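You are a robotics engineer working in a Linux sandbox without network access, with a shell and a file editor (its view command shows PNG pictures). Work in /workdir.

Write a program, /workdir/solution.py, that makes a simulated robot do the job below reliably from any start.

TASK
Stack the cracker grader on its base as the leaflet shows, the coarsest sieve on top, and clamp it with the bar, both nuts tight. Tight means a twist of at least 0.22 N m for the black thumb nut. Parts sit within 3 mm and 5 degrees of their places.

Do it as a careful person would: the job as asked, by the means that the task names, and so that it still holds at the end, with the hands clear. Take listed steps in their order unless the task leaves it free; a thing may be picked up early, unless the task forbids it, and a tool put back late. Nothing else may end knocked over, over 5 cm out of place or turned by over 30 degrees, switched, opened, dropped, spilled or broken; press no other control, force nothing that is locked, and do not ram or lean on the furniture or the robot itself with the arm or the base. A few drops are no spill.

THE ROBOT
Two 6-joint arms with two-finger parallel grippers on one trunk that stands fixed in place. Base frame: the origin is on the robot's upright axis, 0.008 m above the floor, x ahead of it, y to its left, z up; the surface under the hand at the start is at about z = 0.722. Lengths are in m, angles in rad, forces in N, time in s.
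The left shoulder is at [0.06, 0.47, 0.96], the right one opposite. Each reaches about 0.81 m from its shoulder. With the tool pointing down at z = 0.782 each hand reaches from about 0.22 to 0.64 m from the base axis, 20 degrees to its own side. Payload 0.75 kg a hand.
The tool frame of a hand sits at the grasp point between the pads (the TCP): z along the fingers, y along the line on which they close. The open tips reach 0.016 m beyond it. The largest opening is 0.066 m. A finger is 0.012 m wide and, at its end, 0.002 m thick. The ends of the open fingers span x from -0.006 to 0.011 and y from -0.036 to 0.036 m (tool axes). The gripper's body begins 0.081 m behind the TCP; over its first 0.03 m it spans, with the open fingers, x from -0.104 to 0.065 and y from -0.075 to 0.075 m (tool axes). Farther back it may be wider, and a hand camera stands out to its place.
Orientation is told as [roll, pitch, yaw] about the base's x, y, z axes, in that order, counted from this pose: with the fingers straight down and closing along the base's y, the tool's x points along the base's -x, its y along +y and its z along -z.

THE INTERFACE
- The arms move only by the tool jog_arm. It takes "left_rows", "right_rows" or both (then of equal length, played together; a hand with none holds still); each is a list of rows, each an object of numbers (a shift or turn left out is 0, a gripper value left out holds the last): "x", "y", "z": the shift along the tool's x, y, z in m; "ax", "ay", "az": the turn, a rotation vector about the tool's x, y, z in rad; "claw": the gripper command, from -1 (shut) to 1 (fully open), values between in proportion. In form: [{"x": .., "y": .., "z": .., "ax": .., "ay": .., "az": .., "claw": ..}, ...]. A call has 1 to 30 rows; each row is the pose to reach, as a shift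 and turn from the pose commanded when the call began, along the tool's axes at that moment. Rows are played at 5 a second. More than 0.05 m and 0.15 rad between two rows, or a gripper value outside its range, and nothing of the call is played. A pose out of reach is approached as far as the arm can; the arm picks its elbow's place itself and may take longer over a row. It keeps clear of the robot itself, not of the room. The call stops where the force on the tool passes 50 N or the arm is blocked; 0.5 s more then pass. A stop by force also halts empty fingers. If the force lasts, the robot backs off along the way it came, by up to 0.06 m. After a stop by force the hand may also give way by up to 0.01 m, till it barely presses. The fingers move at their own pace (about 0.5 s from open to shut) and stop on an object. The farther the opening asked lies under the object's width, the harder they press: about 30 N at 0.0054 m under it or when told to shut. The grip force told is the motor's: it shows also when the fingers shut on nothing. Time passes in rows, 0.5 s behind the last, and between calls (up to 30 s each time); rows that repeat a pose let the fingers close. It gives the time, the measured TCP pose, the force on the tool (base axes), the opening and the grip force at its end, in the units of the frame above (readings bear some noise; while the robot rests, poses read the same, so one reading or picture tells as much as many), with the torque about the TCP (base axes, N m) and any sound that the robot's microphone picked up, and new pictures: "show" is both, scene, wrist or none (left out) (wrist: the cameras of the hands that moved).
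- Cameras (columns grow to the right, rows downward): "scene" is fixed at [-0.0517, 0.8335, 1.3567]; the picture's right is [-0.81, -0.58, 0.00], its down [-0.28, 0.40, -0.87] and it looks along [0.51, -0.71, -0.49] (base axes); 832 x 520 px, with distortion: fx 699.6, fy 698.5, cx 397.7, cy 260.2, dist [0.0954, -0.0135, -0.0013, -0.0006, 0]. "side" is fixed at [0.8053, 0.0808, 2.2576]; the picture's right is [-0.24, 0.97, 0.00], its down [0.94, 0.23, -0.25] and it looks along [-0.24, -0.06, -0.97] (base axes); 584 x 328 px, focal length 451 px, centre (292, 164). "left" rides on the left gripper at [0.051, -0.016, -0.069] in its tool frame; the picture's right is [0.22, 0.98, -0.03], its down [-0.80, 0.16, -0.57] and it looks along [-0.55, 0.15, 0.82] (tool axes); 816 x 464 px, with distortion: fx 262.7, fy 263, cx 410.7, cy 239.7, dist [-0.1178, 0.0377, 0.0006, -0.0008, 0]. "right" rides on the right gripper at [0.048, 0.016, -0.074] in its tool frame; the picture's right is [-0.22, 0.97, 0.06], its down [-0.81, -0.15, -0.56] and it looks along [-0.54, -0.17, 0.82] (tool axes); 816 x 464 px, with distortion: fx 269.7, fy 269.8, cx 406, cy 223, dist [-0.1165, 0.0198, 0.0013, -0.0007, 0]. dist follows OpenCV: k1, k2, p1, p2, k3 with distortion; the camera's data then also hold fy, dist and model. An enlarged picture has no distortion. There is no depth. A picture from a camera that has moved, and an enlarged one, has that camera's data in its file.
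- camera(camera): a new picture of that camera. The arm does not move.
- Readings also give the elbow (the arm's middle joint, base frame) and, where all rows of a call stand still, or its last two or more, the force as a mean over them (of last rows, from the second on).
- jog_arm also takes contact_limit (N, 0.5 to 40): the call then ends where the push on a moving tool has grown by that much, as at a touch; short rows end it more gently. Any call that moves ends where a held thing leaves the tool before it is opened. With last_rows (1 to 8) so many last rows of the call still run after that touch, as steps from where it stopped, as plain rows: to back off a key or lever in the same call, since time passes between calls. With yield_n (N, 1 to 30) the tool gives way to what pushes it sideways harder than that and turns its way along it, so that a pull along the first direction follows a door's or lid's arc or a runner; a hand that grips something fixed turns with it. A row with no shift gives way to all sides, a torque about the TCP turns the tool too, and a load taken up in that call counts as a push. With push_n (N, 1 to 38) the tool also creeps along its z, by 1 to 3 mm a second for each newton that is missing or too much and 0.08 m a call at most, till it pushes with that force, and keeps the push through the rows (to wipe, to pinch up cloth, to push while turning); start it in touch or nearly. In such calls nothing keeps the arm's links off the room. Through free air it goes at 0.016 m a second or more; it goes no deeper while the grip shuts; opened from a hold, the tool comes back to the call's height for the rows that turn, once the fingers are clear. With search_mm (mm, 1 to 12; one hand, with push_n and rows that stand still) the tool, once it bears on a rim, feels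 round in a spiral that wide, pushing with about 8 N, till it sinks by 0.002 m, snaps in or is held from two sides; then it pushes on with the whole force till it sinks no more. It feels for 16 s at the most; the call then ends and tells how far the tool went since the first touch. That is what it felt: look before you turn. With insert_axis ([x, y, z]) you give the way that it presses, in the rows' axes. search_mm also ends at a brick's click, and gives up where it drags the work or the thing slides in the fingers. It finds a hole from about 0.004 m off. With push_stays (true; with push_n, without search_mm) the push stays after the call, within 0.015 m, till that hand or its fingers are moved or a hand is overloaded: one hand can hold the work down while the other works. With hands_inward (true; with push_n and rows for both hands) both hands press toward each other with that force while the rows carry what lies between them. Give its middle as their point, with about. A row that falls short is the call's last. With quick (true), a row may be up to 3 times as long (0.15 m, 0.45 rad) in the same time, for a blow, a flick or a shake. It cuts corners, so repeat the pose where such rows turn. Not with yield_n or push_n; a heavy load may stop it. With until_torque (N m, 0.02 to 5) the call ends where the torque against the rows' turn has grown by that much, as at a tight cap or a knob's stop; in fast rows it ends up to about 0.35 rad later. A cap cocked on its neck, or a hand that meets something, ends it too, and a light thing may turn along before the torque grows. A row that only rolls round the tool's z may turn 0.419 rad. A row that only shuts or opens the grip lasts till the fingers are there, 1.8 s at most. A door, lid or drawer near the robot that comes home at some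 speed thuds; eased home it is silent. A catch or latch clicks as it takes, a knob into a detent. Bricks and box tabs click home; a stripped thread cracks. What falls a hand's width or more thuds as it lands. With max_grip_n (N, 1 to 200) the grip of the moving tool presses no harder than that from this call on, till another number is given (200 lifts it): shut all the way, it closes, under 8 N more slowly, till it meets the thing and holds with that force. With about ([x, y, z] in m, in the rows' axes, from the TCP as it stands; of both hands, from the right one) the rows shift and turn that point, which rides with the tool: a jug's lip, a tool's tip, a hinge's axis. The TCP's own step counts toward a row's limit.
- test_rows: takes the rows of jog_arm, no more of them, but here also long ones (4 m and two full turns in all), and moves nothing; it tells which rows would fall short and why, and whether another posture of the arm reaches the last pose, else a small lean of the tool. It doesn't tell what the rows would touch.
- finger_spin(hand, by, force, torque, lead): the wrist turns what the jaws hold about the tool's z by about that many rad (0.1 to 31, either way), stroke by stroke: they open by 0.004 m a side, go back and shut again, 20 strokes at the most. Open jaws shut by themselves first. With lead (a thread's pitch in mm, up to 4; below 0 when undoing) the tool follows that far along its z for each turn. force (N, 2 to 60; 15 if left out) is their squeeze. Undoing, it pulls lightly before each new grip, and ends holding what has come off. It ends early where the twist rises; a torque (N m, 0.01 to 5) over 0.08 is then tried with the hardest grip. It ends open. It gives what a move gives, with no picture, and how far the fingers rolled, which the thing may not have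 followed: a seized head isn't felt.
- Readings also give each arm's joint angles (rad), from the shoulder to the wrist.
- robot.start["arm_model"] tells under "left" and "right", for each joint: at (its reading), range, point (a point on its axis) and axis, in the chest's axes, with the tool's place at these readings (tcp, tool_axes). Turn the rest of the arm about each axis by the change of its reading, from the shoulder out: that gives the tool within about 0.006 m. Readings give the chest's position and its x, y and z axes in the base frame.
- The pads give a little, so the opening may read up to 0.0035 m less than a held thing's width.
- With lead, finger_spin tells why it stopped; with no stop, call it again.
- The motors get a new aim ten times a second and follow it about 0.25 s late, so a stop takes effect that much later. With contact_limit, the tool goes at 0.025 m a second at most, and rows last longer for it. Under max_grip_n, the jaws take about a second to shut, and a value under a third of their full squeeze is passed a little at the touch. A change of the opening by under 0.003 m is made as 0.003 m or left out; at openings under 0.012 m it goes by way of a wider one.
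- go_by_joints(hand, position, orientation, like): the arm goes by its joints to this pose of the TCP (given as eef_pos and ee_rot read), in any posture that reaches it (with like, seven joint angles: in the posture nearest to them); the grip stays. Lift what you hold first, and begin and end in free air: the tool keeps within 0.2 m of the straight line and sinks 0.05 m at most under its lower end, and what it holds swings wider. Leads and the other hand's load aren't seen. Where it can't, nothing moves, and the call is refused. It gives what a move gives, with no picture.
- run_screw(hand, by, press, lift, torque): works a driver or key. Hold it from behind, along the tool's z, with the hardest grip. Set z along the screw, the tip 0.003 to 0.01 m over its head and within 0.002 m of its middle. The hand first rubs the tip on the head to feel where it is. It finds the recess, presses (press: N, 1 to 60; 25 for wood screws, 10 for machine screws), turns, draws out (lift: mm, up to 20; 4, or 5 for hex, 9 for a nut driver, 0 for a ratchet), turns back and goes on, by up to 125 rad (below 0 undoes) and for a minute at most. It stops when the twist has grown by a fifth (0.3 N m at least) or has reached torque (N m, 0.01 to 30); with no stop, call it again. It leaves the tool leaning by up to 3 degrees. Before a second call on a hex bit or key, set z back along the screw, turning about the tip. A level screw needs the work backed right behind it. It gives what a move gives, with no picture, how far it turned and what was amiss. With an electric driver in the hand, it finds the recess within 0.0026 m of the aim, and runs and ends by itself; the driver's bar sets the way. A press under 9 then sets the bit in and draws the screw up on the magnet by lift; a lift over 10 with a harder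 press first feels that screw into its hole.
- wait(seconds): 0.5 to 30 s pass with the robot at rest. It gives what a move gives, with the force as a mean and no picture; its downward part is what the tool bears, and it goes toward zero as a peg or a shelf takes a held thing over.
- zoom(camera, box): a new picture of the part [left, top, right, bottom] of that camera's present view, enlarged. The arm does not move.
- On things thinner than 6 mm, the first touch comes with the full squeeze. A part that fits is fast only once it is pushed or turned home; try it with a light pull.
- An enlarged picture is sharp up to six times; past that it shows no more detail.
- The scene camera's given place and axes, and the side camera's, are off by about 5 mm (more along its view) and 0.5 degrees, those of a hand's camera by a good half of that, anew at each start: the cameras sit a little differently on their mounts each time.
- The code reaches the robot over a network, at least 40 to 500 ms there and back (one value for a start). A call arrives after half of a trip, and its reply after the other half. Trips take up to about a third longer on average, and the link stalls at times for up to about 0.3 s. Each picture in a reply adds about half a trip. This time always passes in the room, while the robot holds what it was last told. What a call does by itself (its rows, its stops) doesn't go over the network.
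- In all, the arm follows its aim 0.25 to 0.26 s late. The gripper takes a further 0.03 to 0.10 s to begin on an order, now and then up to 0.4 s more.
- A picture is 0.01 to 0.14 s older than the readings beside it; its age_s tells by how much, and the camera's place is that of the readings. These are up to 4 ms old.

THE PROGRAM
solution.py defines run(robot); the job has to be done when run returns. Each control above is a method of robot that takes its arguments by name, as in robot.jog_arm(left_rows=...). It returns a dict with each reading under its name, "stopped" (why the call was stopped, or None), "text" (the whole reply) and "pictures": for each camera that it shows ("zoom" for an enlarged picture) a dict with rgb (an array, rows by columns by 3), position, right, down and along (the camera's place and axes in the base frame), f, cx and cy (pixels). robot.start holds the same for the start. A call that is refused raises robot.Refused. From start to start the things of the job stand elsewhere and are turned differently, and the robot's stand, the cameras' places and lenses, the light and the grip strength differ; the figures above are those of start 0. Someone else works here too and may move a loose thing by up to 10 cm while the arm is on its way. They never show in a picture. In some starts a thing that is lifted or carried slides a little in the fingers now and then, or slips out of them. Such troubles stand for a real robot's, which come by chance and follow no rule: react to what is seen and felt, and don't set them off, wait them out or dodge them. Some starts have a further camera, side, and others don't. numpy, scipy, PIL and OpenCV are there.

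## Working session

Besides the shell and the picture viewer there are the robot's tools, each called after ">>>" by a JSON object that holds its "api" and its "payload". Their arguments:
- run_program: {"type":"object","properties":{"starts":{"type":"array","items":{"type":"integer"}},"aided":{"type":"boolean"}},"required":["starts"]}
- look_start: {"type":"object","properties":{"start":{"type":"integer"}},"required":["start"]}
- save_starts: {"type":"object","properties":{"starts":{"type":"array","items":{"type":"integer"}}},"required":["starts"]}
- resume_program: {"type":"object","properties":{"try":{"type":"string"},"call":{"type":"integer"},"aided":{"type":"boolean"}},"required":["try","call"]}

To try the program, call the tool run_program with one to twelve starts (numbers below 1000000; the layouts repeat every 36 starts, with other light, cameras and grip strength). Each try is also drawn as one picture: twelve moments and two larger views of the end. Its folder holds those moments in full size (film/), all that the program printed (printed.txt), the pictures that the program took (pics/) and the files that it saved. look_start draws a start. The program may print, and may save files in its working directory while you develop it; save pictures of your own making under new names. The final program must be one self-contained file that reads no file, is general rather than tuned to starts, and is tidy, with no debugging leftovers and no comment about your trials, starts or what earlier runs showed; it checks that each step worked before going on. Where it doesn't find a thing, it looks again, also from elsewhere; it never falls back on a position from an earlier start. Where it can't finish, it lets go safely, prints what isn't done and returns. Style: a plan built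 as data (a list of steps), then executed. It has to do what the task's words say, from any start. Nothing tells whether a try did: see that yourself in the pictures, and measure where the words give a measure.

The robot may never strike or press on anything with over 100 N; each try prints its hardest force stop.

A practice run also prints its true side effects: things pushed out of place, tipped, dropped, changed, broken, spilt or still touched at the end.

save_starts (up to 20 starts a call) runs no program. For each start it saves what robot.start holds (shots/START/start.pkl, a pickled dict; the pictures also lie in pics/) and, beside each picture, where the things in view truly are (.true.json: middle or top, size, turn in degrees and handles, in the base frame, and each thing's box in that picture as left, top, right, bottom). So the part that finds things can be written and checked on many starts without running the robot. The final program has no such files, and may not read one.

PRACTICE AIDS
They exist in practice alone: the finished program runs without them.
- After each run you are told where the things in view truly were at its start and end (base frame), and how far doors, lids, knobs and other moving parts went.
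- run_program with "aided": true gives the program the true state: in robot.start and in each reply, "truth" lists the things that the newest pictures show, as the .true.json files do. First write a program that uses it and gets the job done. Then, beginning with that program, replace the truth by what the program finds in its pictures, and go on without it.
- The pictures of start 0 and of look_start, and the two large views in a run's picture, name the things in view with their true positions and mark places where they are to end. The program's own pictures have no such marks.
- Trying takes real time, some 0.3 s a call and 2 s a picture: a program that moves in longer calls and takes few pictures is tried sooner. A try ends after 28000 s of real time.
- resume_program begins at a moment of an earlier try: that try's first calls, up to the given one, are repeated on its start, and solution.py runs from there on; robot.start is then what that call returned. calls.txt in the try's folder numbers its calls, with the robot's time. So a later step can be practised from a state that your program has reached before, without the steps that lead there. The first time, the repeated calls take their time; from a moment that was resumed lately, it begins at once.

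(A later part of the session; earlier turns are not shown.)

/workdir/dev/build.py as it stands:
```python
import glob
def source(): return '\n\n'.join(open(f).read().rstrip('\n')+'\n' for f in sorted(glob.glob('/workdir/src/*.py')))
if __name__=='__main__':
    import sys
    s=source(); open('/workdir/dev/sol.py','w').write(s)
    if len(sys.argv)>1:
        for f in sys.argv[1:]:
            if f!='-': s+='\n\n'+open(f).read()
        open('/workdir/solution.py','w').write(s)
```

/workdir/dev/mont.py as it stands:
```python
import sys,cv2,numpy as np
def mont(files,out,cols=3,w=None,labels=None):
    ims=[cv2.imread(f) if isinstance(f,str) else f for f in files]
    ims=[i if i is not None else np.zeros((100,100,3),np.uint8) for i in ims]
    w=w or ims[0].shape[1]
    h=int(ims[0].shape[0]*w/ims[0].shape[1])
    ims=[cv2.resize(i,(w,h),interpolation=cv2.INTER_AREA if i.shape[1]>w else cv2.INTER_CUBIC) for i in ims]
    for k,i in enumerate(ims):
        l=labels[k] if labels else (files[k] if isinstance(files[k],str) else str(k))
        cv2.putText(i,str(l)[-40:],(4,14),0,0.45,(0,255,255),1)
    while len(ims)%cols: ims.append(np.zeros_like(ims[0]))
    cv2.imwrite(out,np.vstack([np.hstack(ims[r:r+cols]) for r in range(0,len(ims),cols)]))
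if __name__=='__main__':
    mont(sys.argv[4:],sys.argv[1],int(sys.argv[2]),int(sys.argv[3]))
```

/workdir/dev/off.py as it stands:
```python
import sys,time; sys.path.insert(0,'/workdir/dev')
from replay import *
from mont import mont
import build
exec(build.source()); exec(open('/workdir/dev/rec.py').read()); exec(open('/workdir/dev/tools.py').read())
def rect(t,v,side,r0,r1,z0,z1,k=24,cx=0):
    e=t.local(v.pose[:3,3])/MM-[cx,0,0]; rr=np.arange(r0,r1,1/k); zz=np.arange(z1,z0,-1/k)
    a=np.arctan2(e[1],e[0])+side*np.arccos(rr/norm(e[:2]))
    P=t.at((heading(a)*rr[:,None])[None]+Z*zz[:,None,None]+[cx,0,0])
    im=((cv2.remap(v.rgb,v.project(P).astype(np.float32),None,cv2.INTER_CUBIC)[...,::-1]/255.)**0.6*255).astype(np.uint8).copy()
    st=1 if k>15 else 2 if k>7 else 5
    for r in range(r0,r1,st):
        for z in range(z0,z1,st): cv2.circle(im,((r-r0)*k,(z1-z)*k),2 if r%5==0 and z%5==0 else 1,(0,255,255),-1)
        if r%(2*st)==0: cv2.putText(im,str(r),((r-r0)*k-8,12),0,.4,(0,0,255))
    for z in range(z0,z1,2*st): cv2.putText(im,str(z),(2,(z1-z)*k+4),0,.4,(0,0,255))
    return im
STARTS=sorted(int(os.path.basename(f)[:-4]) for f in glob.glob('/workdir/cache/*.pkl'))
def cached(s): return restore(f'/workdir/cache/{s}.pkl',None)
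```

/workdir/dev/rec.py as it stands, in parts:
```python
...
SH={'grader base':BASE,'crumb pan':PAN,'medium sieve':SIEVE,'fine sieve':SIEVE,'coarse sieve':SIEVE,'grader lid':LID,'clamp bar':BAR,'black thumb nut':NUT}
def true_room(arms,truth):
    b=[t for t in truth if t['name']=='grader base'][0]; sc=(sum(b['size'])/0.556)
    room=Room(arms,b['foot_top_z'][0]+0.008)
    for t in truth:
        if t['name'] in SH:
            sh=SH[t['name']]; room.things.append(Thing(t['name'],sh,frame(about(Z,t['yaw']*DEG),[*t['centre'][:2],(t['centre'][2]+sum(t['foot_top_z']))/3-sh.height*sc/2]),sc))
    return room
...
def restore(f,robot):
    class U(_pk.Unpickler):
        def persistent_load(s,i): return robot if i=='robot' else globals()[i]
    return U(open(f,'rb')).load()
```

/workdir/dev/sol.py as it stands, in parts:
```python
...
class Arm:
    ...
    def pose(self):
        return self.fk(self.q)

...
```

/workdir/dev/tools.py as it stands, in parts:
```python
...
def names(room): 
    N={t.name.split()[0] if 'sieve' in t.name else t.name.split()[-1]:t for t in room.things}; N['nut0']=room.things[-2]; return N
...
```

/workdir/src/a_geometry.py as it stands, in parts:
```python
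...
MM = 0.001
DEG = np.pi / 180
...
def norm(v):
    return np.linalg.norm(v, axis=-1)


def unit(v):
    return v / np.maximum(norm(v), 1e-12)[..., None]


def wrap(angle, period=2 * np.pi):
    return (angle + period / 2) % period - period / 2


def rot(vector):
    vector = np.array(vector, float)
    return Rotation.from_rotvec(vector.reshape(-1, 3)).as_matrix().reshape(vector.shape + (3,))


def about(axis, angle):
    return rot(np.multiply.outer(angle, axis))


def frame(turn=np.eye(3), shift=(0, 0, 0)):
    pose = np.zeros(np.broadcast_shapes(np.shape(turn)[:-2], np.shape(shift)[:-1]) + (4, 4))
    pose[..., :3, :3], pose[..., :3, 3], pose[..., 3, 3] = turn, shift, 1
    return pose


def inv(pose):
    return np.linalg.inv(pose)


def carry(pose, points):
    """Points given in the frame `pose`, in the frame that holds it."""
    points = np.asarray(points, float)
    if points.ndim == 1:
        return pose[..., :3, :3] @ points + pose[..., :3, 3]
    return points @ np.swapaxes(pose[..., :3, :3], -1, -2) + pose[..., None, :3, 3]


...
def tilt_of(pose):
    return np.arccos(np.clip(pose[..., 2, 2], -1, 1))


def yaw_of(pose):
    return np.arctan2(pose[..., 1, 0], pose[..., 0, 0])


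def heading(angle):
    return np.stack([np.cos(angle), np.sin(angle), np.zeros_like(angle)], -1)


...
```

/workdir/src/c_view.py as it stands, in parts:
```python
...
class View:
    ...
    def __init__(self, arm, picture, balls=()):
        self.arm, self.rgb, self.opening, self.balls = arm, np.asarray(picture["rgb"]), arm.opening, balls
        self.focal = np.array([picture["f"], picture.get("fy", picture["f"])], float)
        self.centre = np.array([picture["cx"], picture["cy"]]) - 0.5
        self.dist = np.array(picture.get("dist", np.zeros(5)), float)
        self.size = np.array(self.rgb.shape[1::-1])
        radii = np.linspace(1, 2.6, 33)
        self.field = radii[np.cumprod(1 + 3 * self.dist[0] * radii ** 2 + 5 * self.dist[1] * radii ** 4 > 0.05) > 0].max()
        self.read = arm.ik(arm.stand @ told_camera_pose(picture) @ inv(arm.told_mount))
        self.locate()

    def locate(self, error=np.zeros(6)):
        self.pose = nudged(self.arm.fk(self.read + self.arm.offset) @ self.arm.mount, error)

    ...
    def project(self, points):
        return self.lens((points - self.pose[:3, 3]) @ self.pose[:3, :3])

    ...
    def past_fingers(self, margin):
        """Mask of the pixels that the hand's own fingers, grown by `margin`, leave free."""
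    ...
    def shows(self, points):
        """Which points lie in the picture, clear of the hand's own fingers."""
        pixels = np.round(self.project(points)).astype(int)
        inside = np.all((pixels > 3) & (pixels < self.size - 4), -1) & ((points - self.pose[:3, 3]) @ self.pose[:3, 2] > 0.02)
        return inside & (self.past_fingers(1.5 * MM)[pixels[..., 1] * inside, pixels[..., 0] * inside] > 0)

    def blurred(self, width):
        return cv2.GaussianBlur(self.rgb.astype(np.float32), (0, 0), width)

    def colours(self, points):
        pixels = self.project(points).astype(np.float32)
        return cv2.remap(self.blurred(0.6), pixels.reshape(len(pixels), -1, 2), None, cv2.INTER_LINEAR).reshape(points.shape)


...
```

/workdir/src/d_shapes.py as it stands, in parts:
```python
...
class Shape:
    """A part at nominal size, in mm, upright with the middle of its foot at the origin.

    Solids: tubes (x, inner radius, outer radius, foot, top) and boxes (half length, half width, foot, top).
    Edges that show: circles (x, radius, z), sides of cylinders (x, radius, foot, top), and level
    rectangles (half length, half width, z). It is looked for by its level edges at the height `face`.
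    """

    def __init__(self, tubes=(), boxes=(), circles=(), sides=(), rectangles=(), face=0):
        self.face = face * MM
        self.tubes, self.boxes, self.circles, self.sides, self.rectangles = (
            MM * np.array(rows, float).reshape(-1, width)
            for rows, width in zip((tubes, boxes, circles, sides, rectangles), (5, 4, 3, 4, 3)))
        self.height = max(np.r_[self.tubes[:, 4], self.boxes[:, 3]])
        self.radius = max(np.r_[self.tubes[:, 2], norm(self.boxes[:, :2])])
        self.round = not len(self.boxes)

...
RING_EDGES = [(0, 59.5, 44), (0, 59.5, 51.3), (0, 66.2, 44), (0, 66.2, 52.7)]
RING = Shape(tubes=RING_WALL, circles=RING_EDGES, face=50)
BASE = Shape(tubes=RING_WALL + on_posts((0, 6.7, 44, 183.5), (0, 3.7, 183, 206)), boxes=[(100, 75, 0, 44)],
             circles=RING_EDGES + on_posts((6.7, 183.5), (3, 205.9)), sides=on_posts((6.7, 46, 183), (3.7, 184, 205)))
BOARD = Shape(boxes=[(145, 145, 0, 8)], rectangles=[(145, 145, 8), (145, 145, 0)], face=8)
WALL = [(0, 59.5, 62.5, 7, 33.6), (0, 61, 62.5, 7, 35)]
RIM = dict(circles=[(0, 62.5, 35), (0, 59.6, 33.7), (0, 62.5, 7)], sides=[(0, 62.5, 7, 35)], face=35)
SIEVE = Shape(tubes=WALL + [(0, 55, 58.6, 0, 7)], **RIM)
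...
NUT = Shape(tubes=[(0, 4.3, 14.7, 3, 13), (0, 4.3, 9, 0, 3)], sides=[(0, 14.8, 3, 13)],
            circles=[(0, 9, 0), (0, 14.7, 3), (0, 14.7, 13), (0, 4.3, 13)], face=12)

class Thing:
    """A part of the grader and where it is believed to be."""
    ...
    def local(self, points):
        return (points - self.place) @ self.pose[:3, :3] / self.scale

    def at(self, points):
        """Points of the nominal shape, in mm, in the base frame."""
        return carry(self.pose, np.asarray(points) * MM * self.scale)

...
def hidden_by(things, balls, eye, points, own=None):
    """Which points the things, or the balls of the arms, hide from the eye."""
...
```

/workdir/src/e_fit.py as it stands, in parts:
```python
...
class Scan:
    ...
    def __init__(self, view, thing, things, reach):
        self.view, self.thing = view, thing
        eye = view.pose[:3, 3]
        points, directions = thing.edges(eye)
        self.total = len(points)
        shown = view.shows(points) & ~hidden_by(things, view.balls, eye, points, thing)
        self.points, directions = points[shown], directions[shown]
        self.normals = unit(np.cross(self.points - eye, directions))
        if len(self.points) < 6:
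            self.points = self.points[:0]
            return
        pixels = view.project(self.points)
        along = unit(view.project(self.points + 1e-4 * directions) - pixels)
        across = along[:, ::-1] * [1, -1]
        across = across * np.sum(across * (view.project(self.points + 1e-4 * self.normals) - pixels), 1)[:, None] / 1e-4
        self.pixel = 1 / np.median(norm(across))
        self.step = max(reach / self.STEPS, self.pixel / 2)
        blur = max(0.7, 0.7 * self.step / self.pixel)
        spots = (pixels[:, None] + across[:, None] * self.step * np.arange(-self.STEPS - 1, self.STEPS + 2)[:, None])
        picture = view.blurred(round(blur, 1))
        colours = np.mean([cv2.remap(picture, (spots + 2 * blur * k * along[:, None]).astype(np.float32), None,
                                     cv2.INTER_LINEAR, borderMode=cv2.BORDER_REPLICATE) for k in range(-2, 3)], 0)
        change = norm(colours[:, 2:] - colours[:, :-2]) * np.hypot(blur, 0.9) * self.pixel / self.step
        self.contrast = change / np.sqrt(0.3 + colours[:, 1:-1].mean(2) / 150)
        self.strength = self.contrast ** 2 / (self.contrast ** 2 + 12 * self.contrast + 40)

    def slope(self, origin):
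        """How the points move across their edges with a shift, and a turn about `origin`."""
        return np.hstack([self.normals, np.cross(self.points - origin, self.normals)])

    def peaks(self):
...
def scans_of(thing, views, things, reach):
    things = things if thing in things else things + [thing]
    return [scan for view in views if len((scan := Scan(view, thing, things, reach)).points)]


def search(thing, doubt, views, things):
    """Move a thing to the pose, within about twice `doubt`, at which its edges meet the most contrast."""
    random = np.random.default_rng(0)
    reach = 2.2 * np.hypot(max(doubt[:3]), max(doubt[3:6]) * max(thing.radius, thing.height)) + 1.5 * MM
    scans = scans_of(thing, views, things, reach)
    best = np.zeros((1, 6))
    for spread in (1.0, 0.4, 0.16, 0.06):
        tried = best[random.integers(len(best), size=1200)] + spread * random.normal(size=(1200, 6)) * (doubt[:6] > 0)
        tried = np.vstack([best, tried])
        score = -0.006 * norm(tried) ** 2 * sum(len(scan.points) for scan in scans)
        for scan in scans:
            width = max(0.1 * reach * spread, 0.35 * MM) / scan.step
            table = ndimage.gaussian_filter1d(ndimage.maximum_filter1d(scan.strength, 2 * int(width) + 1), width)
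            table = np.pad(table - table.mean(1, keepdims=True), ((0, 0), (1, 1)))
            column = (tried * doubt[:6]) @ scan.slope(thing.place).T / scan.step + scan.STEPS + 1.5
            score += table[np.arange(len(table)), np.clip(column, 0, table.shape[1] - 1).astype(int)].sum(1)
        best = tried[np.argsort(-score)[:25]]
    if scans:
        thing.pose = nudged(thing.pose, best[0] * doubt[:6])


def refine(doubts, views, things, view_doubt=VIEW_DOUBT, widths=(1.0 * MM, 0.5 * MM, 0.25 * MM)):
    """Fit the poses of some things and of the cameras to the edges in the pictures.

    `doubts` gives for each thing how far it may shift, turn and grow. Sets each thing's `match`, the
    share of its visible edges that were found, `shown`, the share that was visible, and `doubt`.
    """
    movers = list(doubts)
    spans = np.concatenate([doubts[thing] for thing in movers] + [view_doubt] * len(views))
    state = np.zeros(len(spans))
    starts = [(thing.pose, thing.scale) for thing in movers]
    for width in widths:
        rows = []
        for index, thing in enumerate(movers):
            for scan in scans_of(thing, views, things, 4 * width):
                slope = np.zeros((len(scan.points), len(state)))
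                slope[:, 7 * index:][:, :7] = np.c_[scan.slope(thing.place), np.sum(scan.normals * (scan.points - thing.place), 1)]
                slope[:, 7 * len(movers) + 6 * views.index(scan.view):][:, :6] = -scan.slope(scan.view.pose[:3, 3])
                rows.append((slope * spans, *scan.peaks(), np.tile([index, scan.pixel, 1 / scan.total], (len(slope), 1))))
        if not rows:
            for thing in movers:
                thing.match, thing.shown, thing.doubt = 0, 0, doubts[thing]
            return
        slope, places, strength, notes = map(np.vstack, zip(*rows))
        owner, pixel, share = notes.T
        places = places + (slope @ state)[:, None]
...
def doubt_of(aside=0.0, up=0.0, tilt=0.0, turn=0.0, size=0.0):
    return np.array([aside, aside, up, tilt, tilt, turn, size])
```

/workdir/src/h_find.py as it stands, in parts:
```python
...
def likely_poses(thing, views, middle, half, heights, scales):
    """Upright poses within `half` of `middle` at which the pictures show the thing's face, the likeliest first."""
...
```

```bash
cd /workdir && python3 - <<'E'
p='/workdir/src/d_shapes.py'; s=open(p).read()
s=s.replace('''BOARD = Shape(boxes=[(145, 145, 0, 8)], rectangles=[(145, 145, 8), (145, 145, 0)], face=8)
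''','')
s=s.replace('''It is looked for by its level edges at the height `face`.
''','''It is looked for by its level edges at the height `face`, and
    told from other things by the colours on two `swatches`, circles (radius, z) of which the first may be black.
''')
s=s.replace('''face=0):
        self.face = face * MM
''','''face=0, swatches=()):
        self.face, self.swatches = face * MM, swatches
''')
s=s.replace("face=50)","face=50, swatches=[(63, 52.7), (42, 44)])").replace("face=35)","face=35,\n           swatches=[(59.5, 24), (59.5, 26)])").replace("face=9)","face=9,\n            swatches=[(7, 26), (50, 10)])").replace("(0, 4.3, 13)], face=12)","(0, 4.3, 13)], face=12, swatches=[(9, 13), (30, 0)])")
open(p,'w').write(s)
p='/workdir/src/e_fit.py'; s=open(p).read()
s=s.replace('''        """How the points move across their edges with a shift, and a turn about `origin`."""
        return np.hstack([self.normals, np.cross(self.points - origin, self.normals)])
''','''        """How the points move across their edges with a shift, a turn about `origin` and growth from it."""
        arrows = self.points - origin
        return np.c_[self.normals, np.cross(arrows, self.normals), np.sum(arrows * self.normals, 1)]
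''')
a=s.index('def search'); b=s.index('def refine')
s=s[:a]+'''def search(thing, doubt, views, things):
    """Move a thing to the pose, within about twice `doubt`, at which its edges stand out most; gives by how much."""
    random = np.random.default_rng(0)
    reach = 2.2 * np.hypot(max(doubt[:3]), max(doubt[3:]) * thing.radius) + 1.5 * MM
    scans = scans_of(thing, views, things, reach)
    origin = thing.at(Z * thing.shape.face / MM)
    best = np.zeros((1, 7))
    for spread in (1.0, 0.4, 0.16, 0.06):
        tried = best[random.integers(len(best), size=1200)] + spread * random.normal(size=(1200, 7)) * (doubt > 0)
        tried = np.vstack([best, tried])
        score = -0.006 * norm(tried) ** 2
        for scan in scans:
            width = max(0.1 * reach * spread, 0.35 * MM) / scan.step
            table = ndimage.gaussian_filter1d(ndimage.maximum_filter1d(scan.strength, 2 * int(width) + 1), width)
            table = np.pad(table - table.mean(1, keepdims=True), ((0, 0), (1, 1))) / sum(len(s.points) for s in scans)
            column = (tried * doubt) @ scan.slope(origin).T / scan.step + scan.STEPS + 1.5
            score += table[np.arange(len(table)), np.clip(column, 0, table.shape[1] - 1).astype(int)].sum(1)
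        best = tried[np.argsort(-score)[:25]]
    change = best[0] * doubt
    place = origin + change[:3] + rot(change[3:6]) @ (thing.place - origin) * (1 + change[6])
    thing.pose, thing.scale = frame(rot(change[3:6]) @ thing.pose[:3, :3], place), thing.scale * (1 + change[6])
    return score.max()


'''+s[b:]
s=s.replace("np.c_[scan.slope(thing.place), np.sum(scan.normals * (scan.points - thing.place), 1)]","scan.slope(thing.place)").replace("-scan.slope(scan.view.pose[:3, 3])","-scan.slope(scan.view.pose[:3, 3])[:, :6]")
open(p,'w').write(s)
E
cat >> src/h_find.py <<'E'


def swatch_colours(thing, views, things):
    colours = []
    for radius, z in thing.shape.swatches:
        points = thing.at(radius * heading(np.arange(32) * np.pi / 16) + Z * z)
        samples = np.vstack([view.colours(points)[view.sees(points, things + [thing], thing)] for view in views])
        colours.append(np.median(samples, 0) + 8 if len(samples) else np.ones(3))
    return colours
E
python3 - <<'E'
p='/workdir/src/c_view.py'; s=open(p).read()
s=s.replace('''    def blurred(self''','''    def sees(self, points, things, own=None):
        return self.shows(points) & ~hidden_by(things, self.balls, self.pose[:3, 3], points, own)

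    def blurred(self''')
s=s.replace('''        self.locate()

    def locate''','''        self.locate()
        self.free = self.past_fingers(1.5 * MM) > 0

    def locate''').replace("(self.past_fingers(1.5 * MM)[pixels[..., 1] * inside, pixels[..., 0] * inside] > 0)","self.free[pixels[..., 1] * inside, pixels[..., 0] * inside]")
s=s.replace('''        pixels = self.project(points).astype(np.float32)
        return cv2.remap(self.blurred(0.6), pixels.reshape(len(pixels), -1, 2), None, cv2.INTER_LINEAR).reshape(points.shape)''','''        pixels = self.project(points).astype(np.float32).reshape(len(points), -1, 2)
        return cv2.remap(self.rgb, pixels, None, cv2.INTER_LINEAR).reshape(points.shape).astype(np.float32)''')
open(p,'w').write(s)
p='/workdir/src/e_fit.py'; s=open(p).read()
s=s.replace("view.shows(points) & ~hidden_by(things, view.balls, eye, points, thing)","view.sees(points, things, thing)")
open(p,'w').write(s)
E
cat >> dev/off.py <<'E'
def cached(s):
    r=restore(f'/workdir/cache/{s}.pkl',None)
    for v in r[1]: v.free=v.past_fingers(.0015)>0
    return r
def near(truth,p):
    t=min([t for t in truth if t['name'] in SH],key=lambda t:norm(np.array(t['centre'][:2])-p[:2]))
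    d=norm(np.array(t['centre'][:2])-p[:2]); return (t['name'].replace('grader ','').replace('black thumb ','')[:7] if d<.02 else '-')
E
cat > dev/t13.py <<'E'
from off import *
for s in STARTS[int(sys.argv[1])::2]:
    room,views,spots,truth=cached(s); tr=true_room(room.arms,truth); t0=time.time()
    b=Thing('base',RING); C=list(likely_poses(b,views,(0.48,0.1),(0.22,0.4),np.arange(.70,.765,.008),[1]))[:2]
    for p,sc,v in C[::-1]:
        b.pose,b.scale=p,sc; d=doubt_of(.002,.004,0,0,.04); sv=search(b,d,views,[]); refine({b:d},views,[]); c=swatch_colours(b,views,[])
        print(s,near(truth,b.place),'%.2f %.2f match %.2f scale %.3f/%.3f'%(v,sv,b.match,b.scale,tr.things[0].scale),np.round(c))
    b.shape=BASE; p=b.pose; sc=b.scale; R=[]; t1=time.time()
    for yaw in np.arange(0,180,15)*DEG:
        b.pose=p@frame(about(Z,yaw)); R.append((search(b,doubt_of(0,0,0.005,.08),views,[]),b.pose))
    b.pose=max(R,key=lambda r:r[0])[1]; d=doubt_of(.002,.002,.015,.02,.02); sv=search(b,d,views,[]); refine({b:d},views,[])
    print('   ',np.array([r[0] for r in R]),'%.2f match %.2f scale %.3f'%(sv,b.match,b.scale),'yaw err',round(wrap(yaw_of(b.pose)-yaw_of(names(tr)['base'].pose),np.pi)/DEG,2),b.pose[:2,2]/DEG,round(time.time()-t1),round(t1-t0),flush=True)
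E
cd dev; (python3 t13.py 0 > /tmp/o0 2>&1 & python3 t13.py 1 > /tmp/o1 2>&1; wait); cat /tmp/o0 /tmp/o1 | tr -d '\n' | sed 's/\]\]/]]\n/g; s/  */ /g' | sed -E 's/(\] [0-9]+ [0-9]+)/\1\n/'
```

```text
37 medium 0.69 0.15 match 0.69 scale 1.033/1.067 [[162. 139. 57.] [ 81. 66. 42.]]
37 base 0.71 0.20 match 0.89 scale 1.057/1.067 [[ 43. 40. 39.] [148. 140. 127.]]
 [0.21 0.2 0.2 0.21 0.2 0.22 0.33 0.22 0.19 0.2 0.2 0.21] 0.23 match 0.91 scale 1.053 yaw err 0.16 [0.12 0.22] 9 17113
 medium 0.67 0.14 match 0.66 scale 0.943/0.968 [[194. 156. 53.] [ 98. 76. 44.]]
113 base 0.77 0.22 match 0.89 scale 0.966/0.968 [[ 47. 43. 42.] [160. 146. 135.]]
 [0.2 0.22 0.23 0.23 0.21 0.21 0.21 0.24 0.35 0.21 0.2 0.21] 0.25 match 0.91 scale 0.963 yaw err -0.77 [0.22 0.21] 13 13194
 coarse 0.68 0.11 match 0.58 scale 0.989/1.018 [[155. 55. 49.] [ 86. 51. 35.]]
194 base 0.81 0.26 match 0.92 scale 1.014/1.018 [[ 43. 42. 35.] [162. 157. 127.]]
 [0.32 0.29 0.2 0.2 0.2 0.2 0.19 0.2 0.22 0.21 0.22 0.22] 0.27 match 0.92 scale 1.011 yaw err -0.31 [0.2 0.14] 6 8269
 fine si 0.70 0.13 match 0.56 scale 0.955/1.047 [[ 67. 78. 113.] [ 71. 69. 84.]]
269 base 0.79 0.22 match 0.89 scale 1.042/1.047 [[ 42. 41. 39.] [148. 141. 132.]]
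 [0.35 0.23 0.19 0.19 0.18 0.2 0.21 0.22 0.21 0.2 0.2 0.23] 0.26 match 0.89 scale 1.038 yaw err 0.25 [-0.37 0.17] 8 9351
 fine si 0.62 0.08 match 0.49 scale 0.953/0.926 [[51. 52. 82.] [55. 52. 58.]]
351 base 0.71 0.18 match 0.79 scale 0.920/0.926 [[ 45. 41. 40.] [158. 148. 137.]]
 [0.22 0.21 0.22 0.2 0.21 0.22 0.22 0.21 0.22 0.31 0.28 0.2 ] 0.23 match 0.84 scale 0.916 yaw err -0.18 [-0.25 0.13] 14 12398
 medium 0.70 0.14 match 0.68 scale 0.979/1.009 [[204. 163. 71.] [ 96. 80. 47.]]
398 base 0.83 0.23 match 0.92 scale 1.001/1.009 [[ 58. 55. 53.] [191. 190. 173.]]
 [0.2 0.22 0.33 0.26 0.21 0.21 0.2 0.2 0.21 0.21 0.21 0.2 ] 0.24 match 0.92 scale 0.998 yaw err -0.25 [0.25 0.05] 13 776
 medium 0.65 0.17 match 0.71 scale 0.941/0.975 [[152. 123. 68.] [ 87. 69. 40.]]
76 base 0.77 0.20 match 0.82 scale 0.962/0.975 [[ 50. 49. 46.] [179. 175. 156.]]
 [0.21 0.22 0.22 0.24 0.32 0.21 0.21 0.2 0.21 0.22 0.21 0.21] 0.22 match 0.85 scale 0.959 yaw err -1.0 [-0.25 0.37] 10 17153
 medium 0.63 0.16 match 0.66 scale 0.913/0.941 [[208. 161. 46.] [ 98. 79. 40.]]
153 base 0.72 0.19 match 0.88 scale 0.935/0.941 [[ 51. 46. 42.] [177. 161. 145.]]
 [0.2 0.2 0.22 0.2 0.2 0.2 0.24 0.34 0.22 0.2 0.21 0.21] 0.24 match 0.89 scale 0.933 yaw err -0.44 [ 0.29 -0.05] 11 15231
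 coarse 0.65 0.13 match 0.60 scale 1.035/1.061 [[132. 64. 55.] [ 82. 53. 46.]]
231 base 0.77 0.21 match 0.86 scale 1.055/1.061 [[ 40. 38. 36.] [148. 142. 129.]]
 [0.25 0.31 0.2 0.21 0.21 0.19 0.2 0.19 0.21 0.2 0.19 0.19] 0.24 match 0.89 scale 1.054 yaw err -0.02 [0.16 0.01] 6 8310
 medium 0.71 0.16 match 0.74 scale 0.980/1.014 [[156. 125. 58.] [ 70. 56. 32.]]
310 base 0.85 0.22 match 0.91 scale 1.006/1.014 [[ 44. 41. 39.] [157. 144. 132.]]
 [0.32 0.22 0.21 0.23 0.22 0.2 0.18 0.19 0.21 0.2 0.21 0.26] 0.24 match 0.90 scale 1.002 yaw err -0.33 [-0.14 -0.16] 13 10388
 medium 0.62 0.14 match 0.69 scale 0.950/0.982 [[185. 141. 61.] [ 95. 68. 41.]]
388 base 0.76 0.24 match 0.93 scale 0.974/0.982 [[ 46. 40. 37.] [167. 147. 134.]]
 [0.21 0.21 0.2 0.21 0.21 0.2 0.28 0.34 0.21 0.19 0.2 0.21] 0.28 match 0.94 scale 0.971 yaw err -0.62 [-0.01 0.04] 12 8435
 fine si 0.55 0.08 match 0.66 scale 0.904/0.926 [[46. 58. 88.] [50. 46. 49.]]
435 base 0.72 0.20 match 0.89 scale 0.915/0.926 [[ 42. 41. 42.] [146. 143. 136.]]
 [0.33 0.23 0.22 0.22 0.21 0.21 0.2 0.21 0.21 0.22 0.23 0.29] 0.25 match 0.90 scale 0.912 yaw err -0.14 [0.19 0.26] 9 12
```

```bash
cd /workdir/dev && cat > t14.py <<'E'
from off import *
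ims=[]
for s in STARTS:
    room,views,spots,truth=cached(s)
    L=[t for t in truth if t['name']=='grader leaflet'][0]
    F=frame(about(Z,(L['yaw']+90)*DEG),[*L['centre'][:2],L['foot_top_z'][0]]); p=carry(inv(F),spots)
    im=np.full((300,1300,3),255,np.uint8)
    for x,y,z in p*600:
        cv2.circle(im,(int(250-y),int(250-z)),2,(0,0,255) if abs(x)<80 else (180,180,180),-1)
        if abs(y)<126: cv2.circle(im,(int(1200+x),int(250-z)),2,(255,0,0),-1)
    cv2.rectangle(im,(250-126,250),(250+126,250-159),(0,0,0)); cv2.rectangle(im,(1200-58,250),(1258,250-159),(0,0,0)); ims.append(im[50:280].copy())
mont(ims,'/tmp/m.png',2,980,STARTS)
E
python3 t14.py; ls ../runs/00[3-9]*/pics/*zoom.png | head -20
```

```text
../runs/003_start0/pics/001_zoom.png
../runs/003_start0/pics/002_zoom.png
../runs/003_start0/pics/003_zoom.png
../runs/003_start0/pics/006_zoom.png
../runs/003_start0/pics/007_zoom.png
../runs/003_start0/pics/011_zoom.png
../runs/003_start0/pics/014_zoom.png
../runs/006_start0/pics/110_zoom.png
../runs/006_start0/pics/113_zoom.png
../runs/006_start0/pics/115_zoom.png
../runs/006_start0/pics/118_zoom.png
../runs/007_start7/pics/128_zoom.png
../runs/007_start7/pics/130_zoom.png
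../runs/007_start7/pics/133_zoom.png
../runs/007_start7/pics/135_zoom.png
../runs/007_start7/pics/139_zoom.png
../runs/007_start7/pics/142_zoom.png
../runs/008_start0/pics/066_zoom.png
../runs/008_start0/pics/071_zoom.png
../runs/008_start0/pics/076_zoom.pngTraceback (most recent call last):
  File "/workdir/dev/t14.py", line 5, in <module>
    L=[t for t in truth if t['name']=='grader leaflet'][0]
      ~~~~~~~~~~~~~~~~~~~~~~~~~~~~~~~~~~~~~~~~~~~~~~~~~^^^
IndexError: list index out of range
```

View /tmp/m.png

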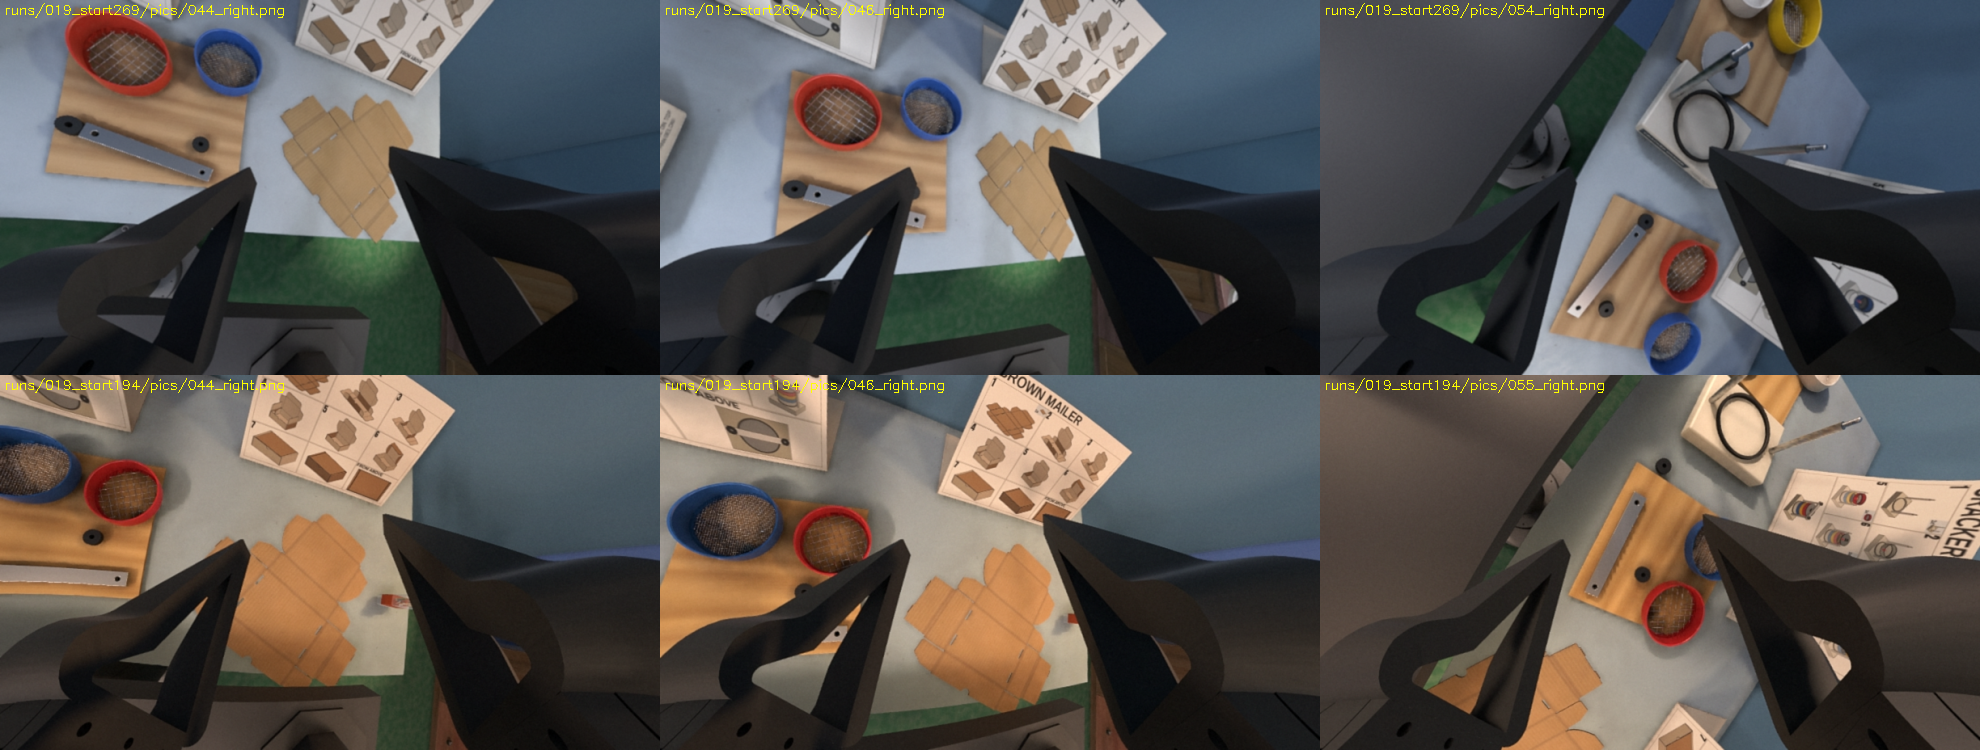

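```bash
cd /workdir && cat > src/i_leaflet.py <<'E'
# ---------------------------------------------------------------- the leaflet

def standing_sheets(room, spots):
    """The printed sheets that lean on the table, each as a slab with x to its right and y up its page."""
    random = np.random.default_rng(0)
    spots = spots[(abs(spots[:, 2] - room.table - 0.16) < 0.145) & (norm(spots[:, :2]) < 1.4)]
    sheets = []
    while len(spots) >= 10:
        a, b, c = spots[random.integers(len(spots), size=(3, 3000))]
        normals = unit(np.cross(b - a, c - a))
        on = (abs(np.einsum("nij,nj->ni", spots - a[:, None], normals)) < 5 * MM) & (norm(spots - a[:, None]) < 0.26)
        on = on[np.argmax(on.sum(1) * (abs(abs(normals[:, 2]) - 0.5) < 0.35))]
        if on.sum() < 10:
            break
        middle = spots[on].mean(0)
        normal = np.linalg.svd(spots[on] - middle)[2][2]
        normal *= np.sign(normal[2])
        right = unit(np.cross(Z, normal))
        up = np.cross(normal, right)
        across = (spots[on] - middle) @ right
        middle = middle + right * (across.max() + across.min()) / 2 + up * ((room.table - middle[2]) / up[2] + 0.165)
        slab = Shape(boxes=[(np.clip(430 - np.ptp(across) / 2 / MM, 230, 320), 175, -60, 0)])
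        sheets.append(Thing("leaflet", slab, frame(np.c_[right, up, normal], middle)))
        sheets[-1].spots = spots[on]
        spots = spots[~on]
    return sheets
E
cd dev; cat > t14.py <<'E'
from off import *
ims=[];lab=[]
for s in STARTS:
    room,views,spots,truth=cached(s); room.table=true_room(room.arms,truth).table-.008
    for sh in standing_sheets(room,spots):
        P=sh.at(np.stack(np.broadcast_arrays(np.arange(-330,330,1.)[None],np.arange(220,-220,-1.)[:,None],0),-1))
        C=[]
        for v in views:
            c=v.colours(P); c[~v.shows(P)]=np.nan; C.append(c)
        im=np.nan_to_num(np.nanmedian(C,0))[...,::-1].astype(np.uint8).copy()
        for x,y,z in sh.local(sh.spots)*1000: cv2.circle(im,(int(330+x),int(220-y)),3,(0,255,0),-1)
        w=int(sh.shape.boxes[0,0]*1000); cv2.rectangle(im,(330-w,45),(330+w,395),(255,0,255),2)
        ims.append(im); lab.append(f'{s} n={len(sh.spots)} tilt {tilt_of(sh.pose)/DEG:.0f}')
mont(ims,'/tmp/m.png',6,330,lab)
E
python3 -W ignore t14.py
```

```text
(no output)
```

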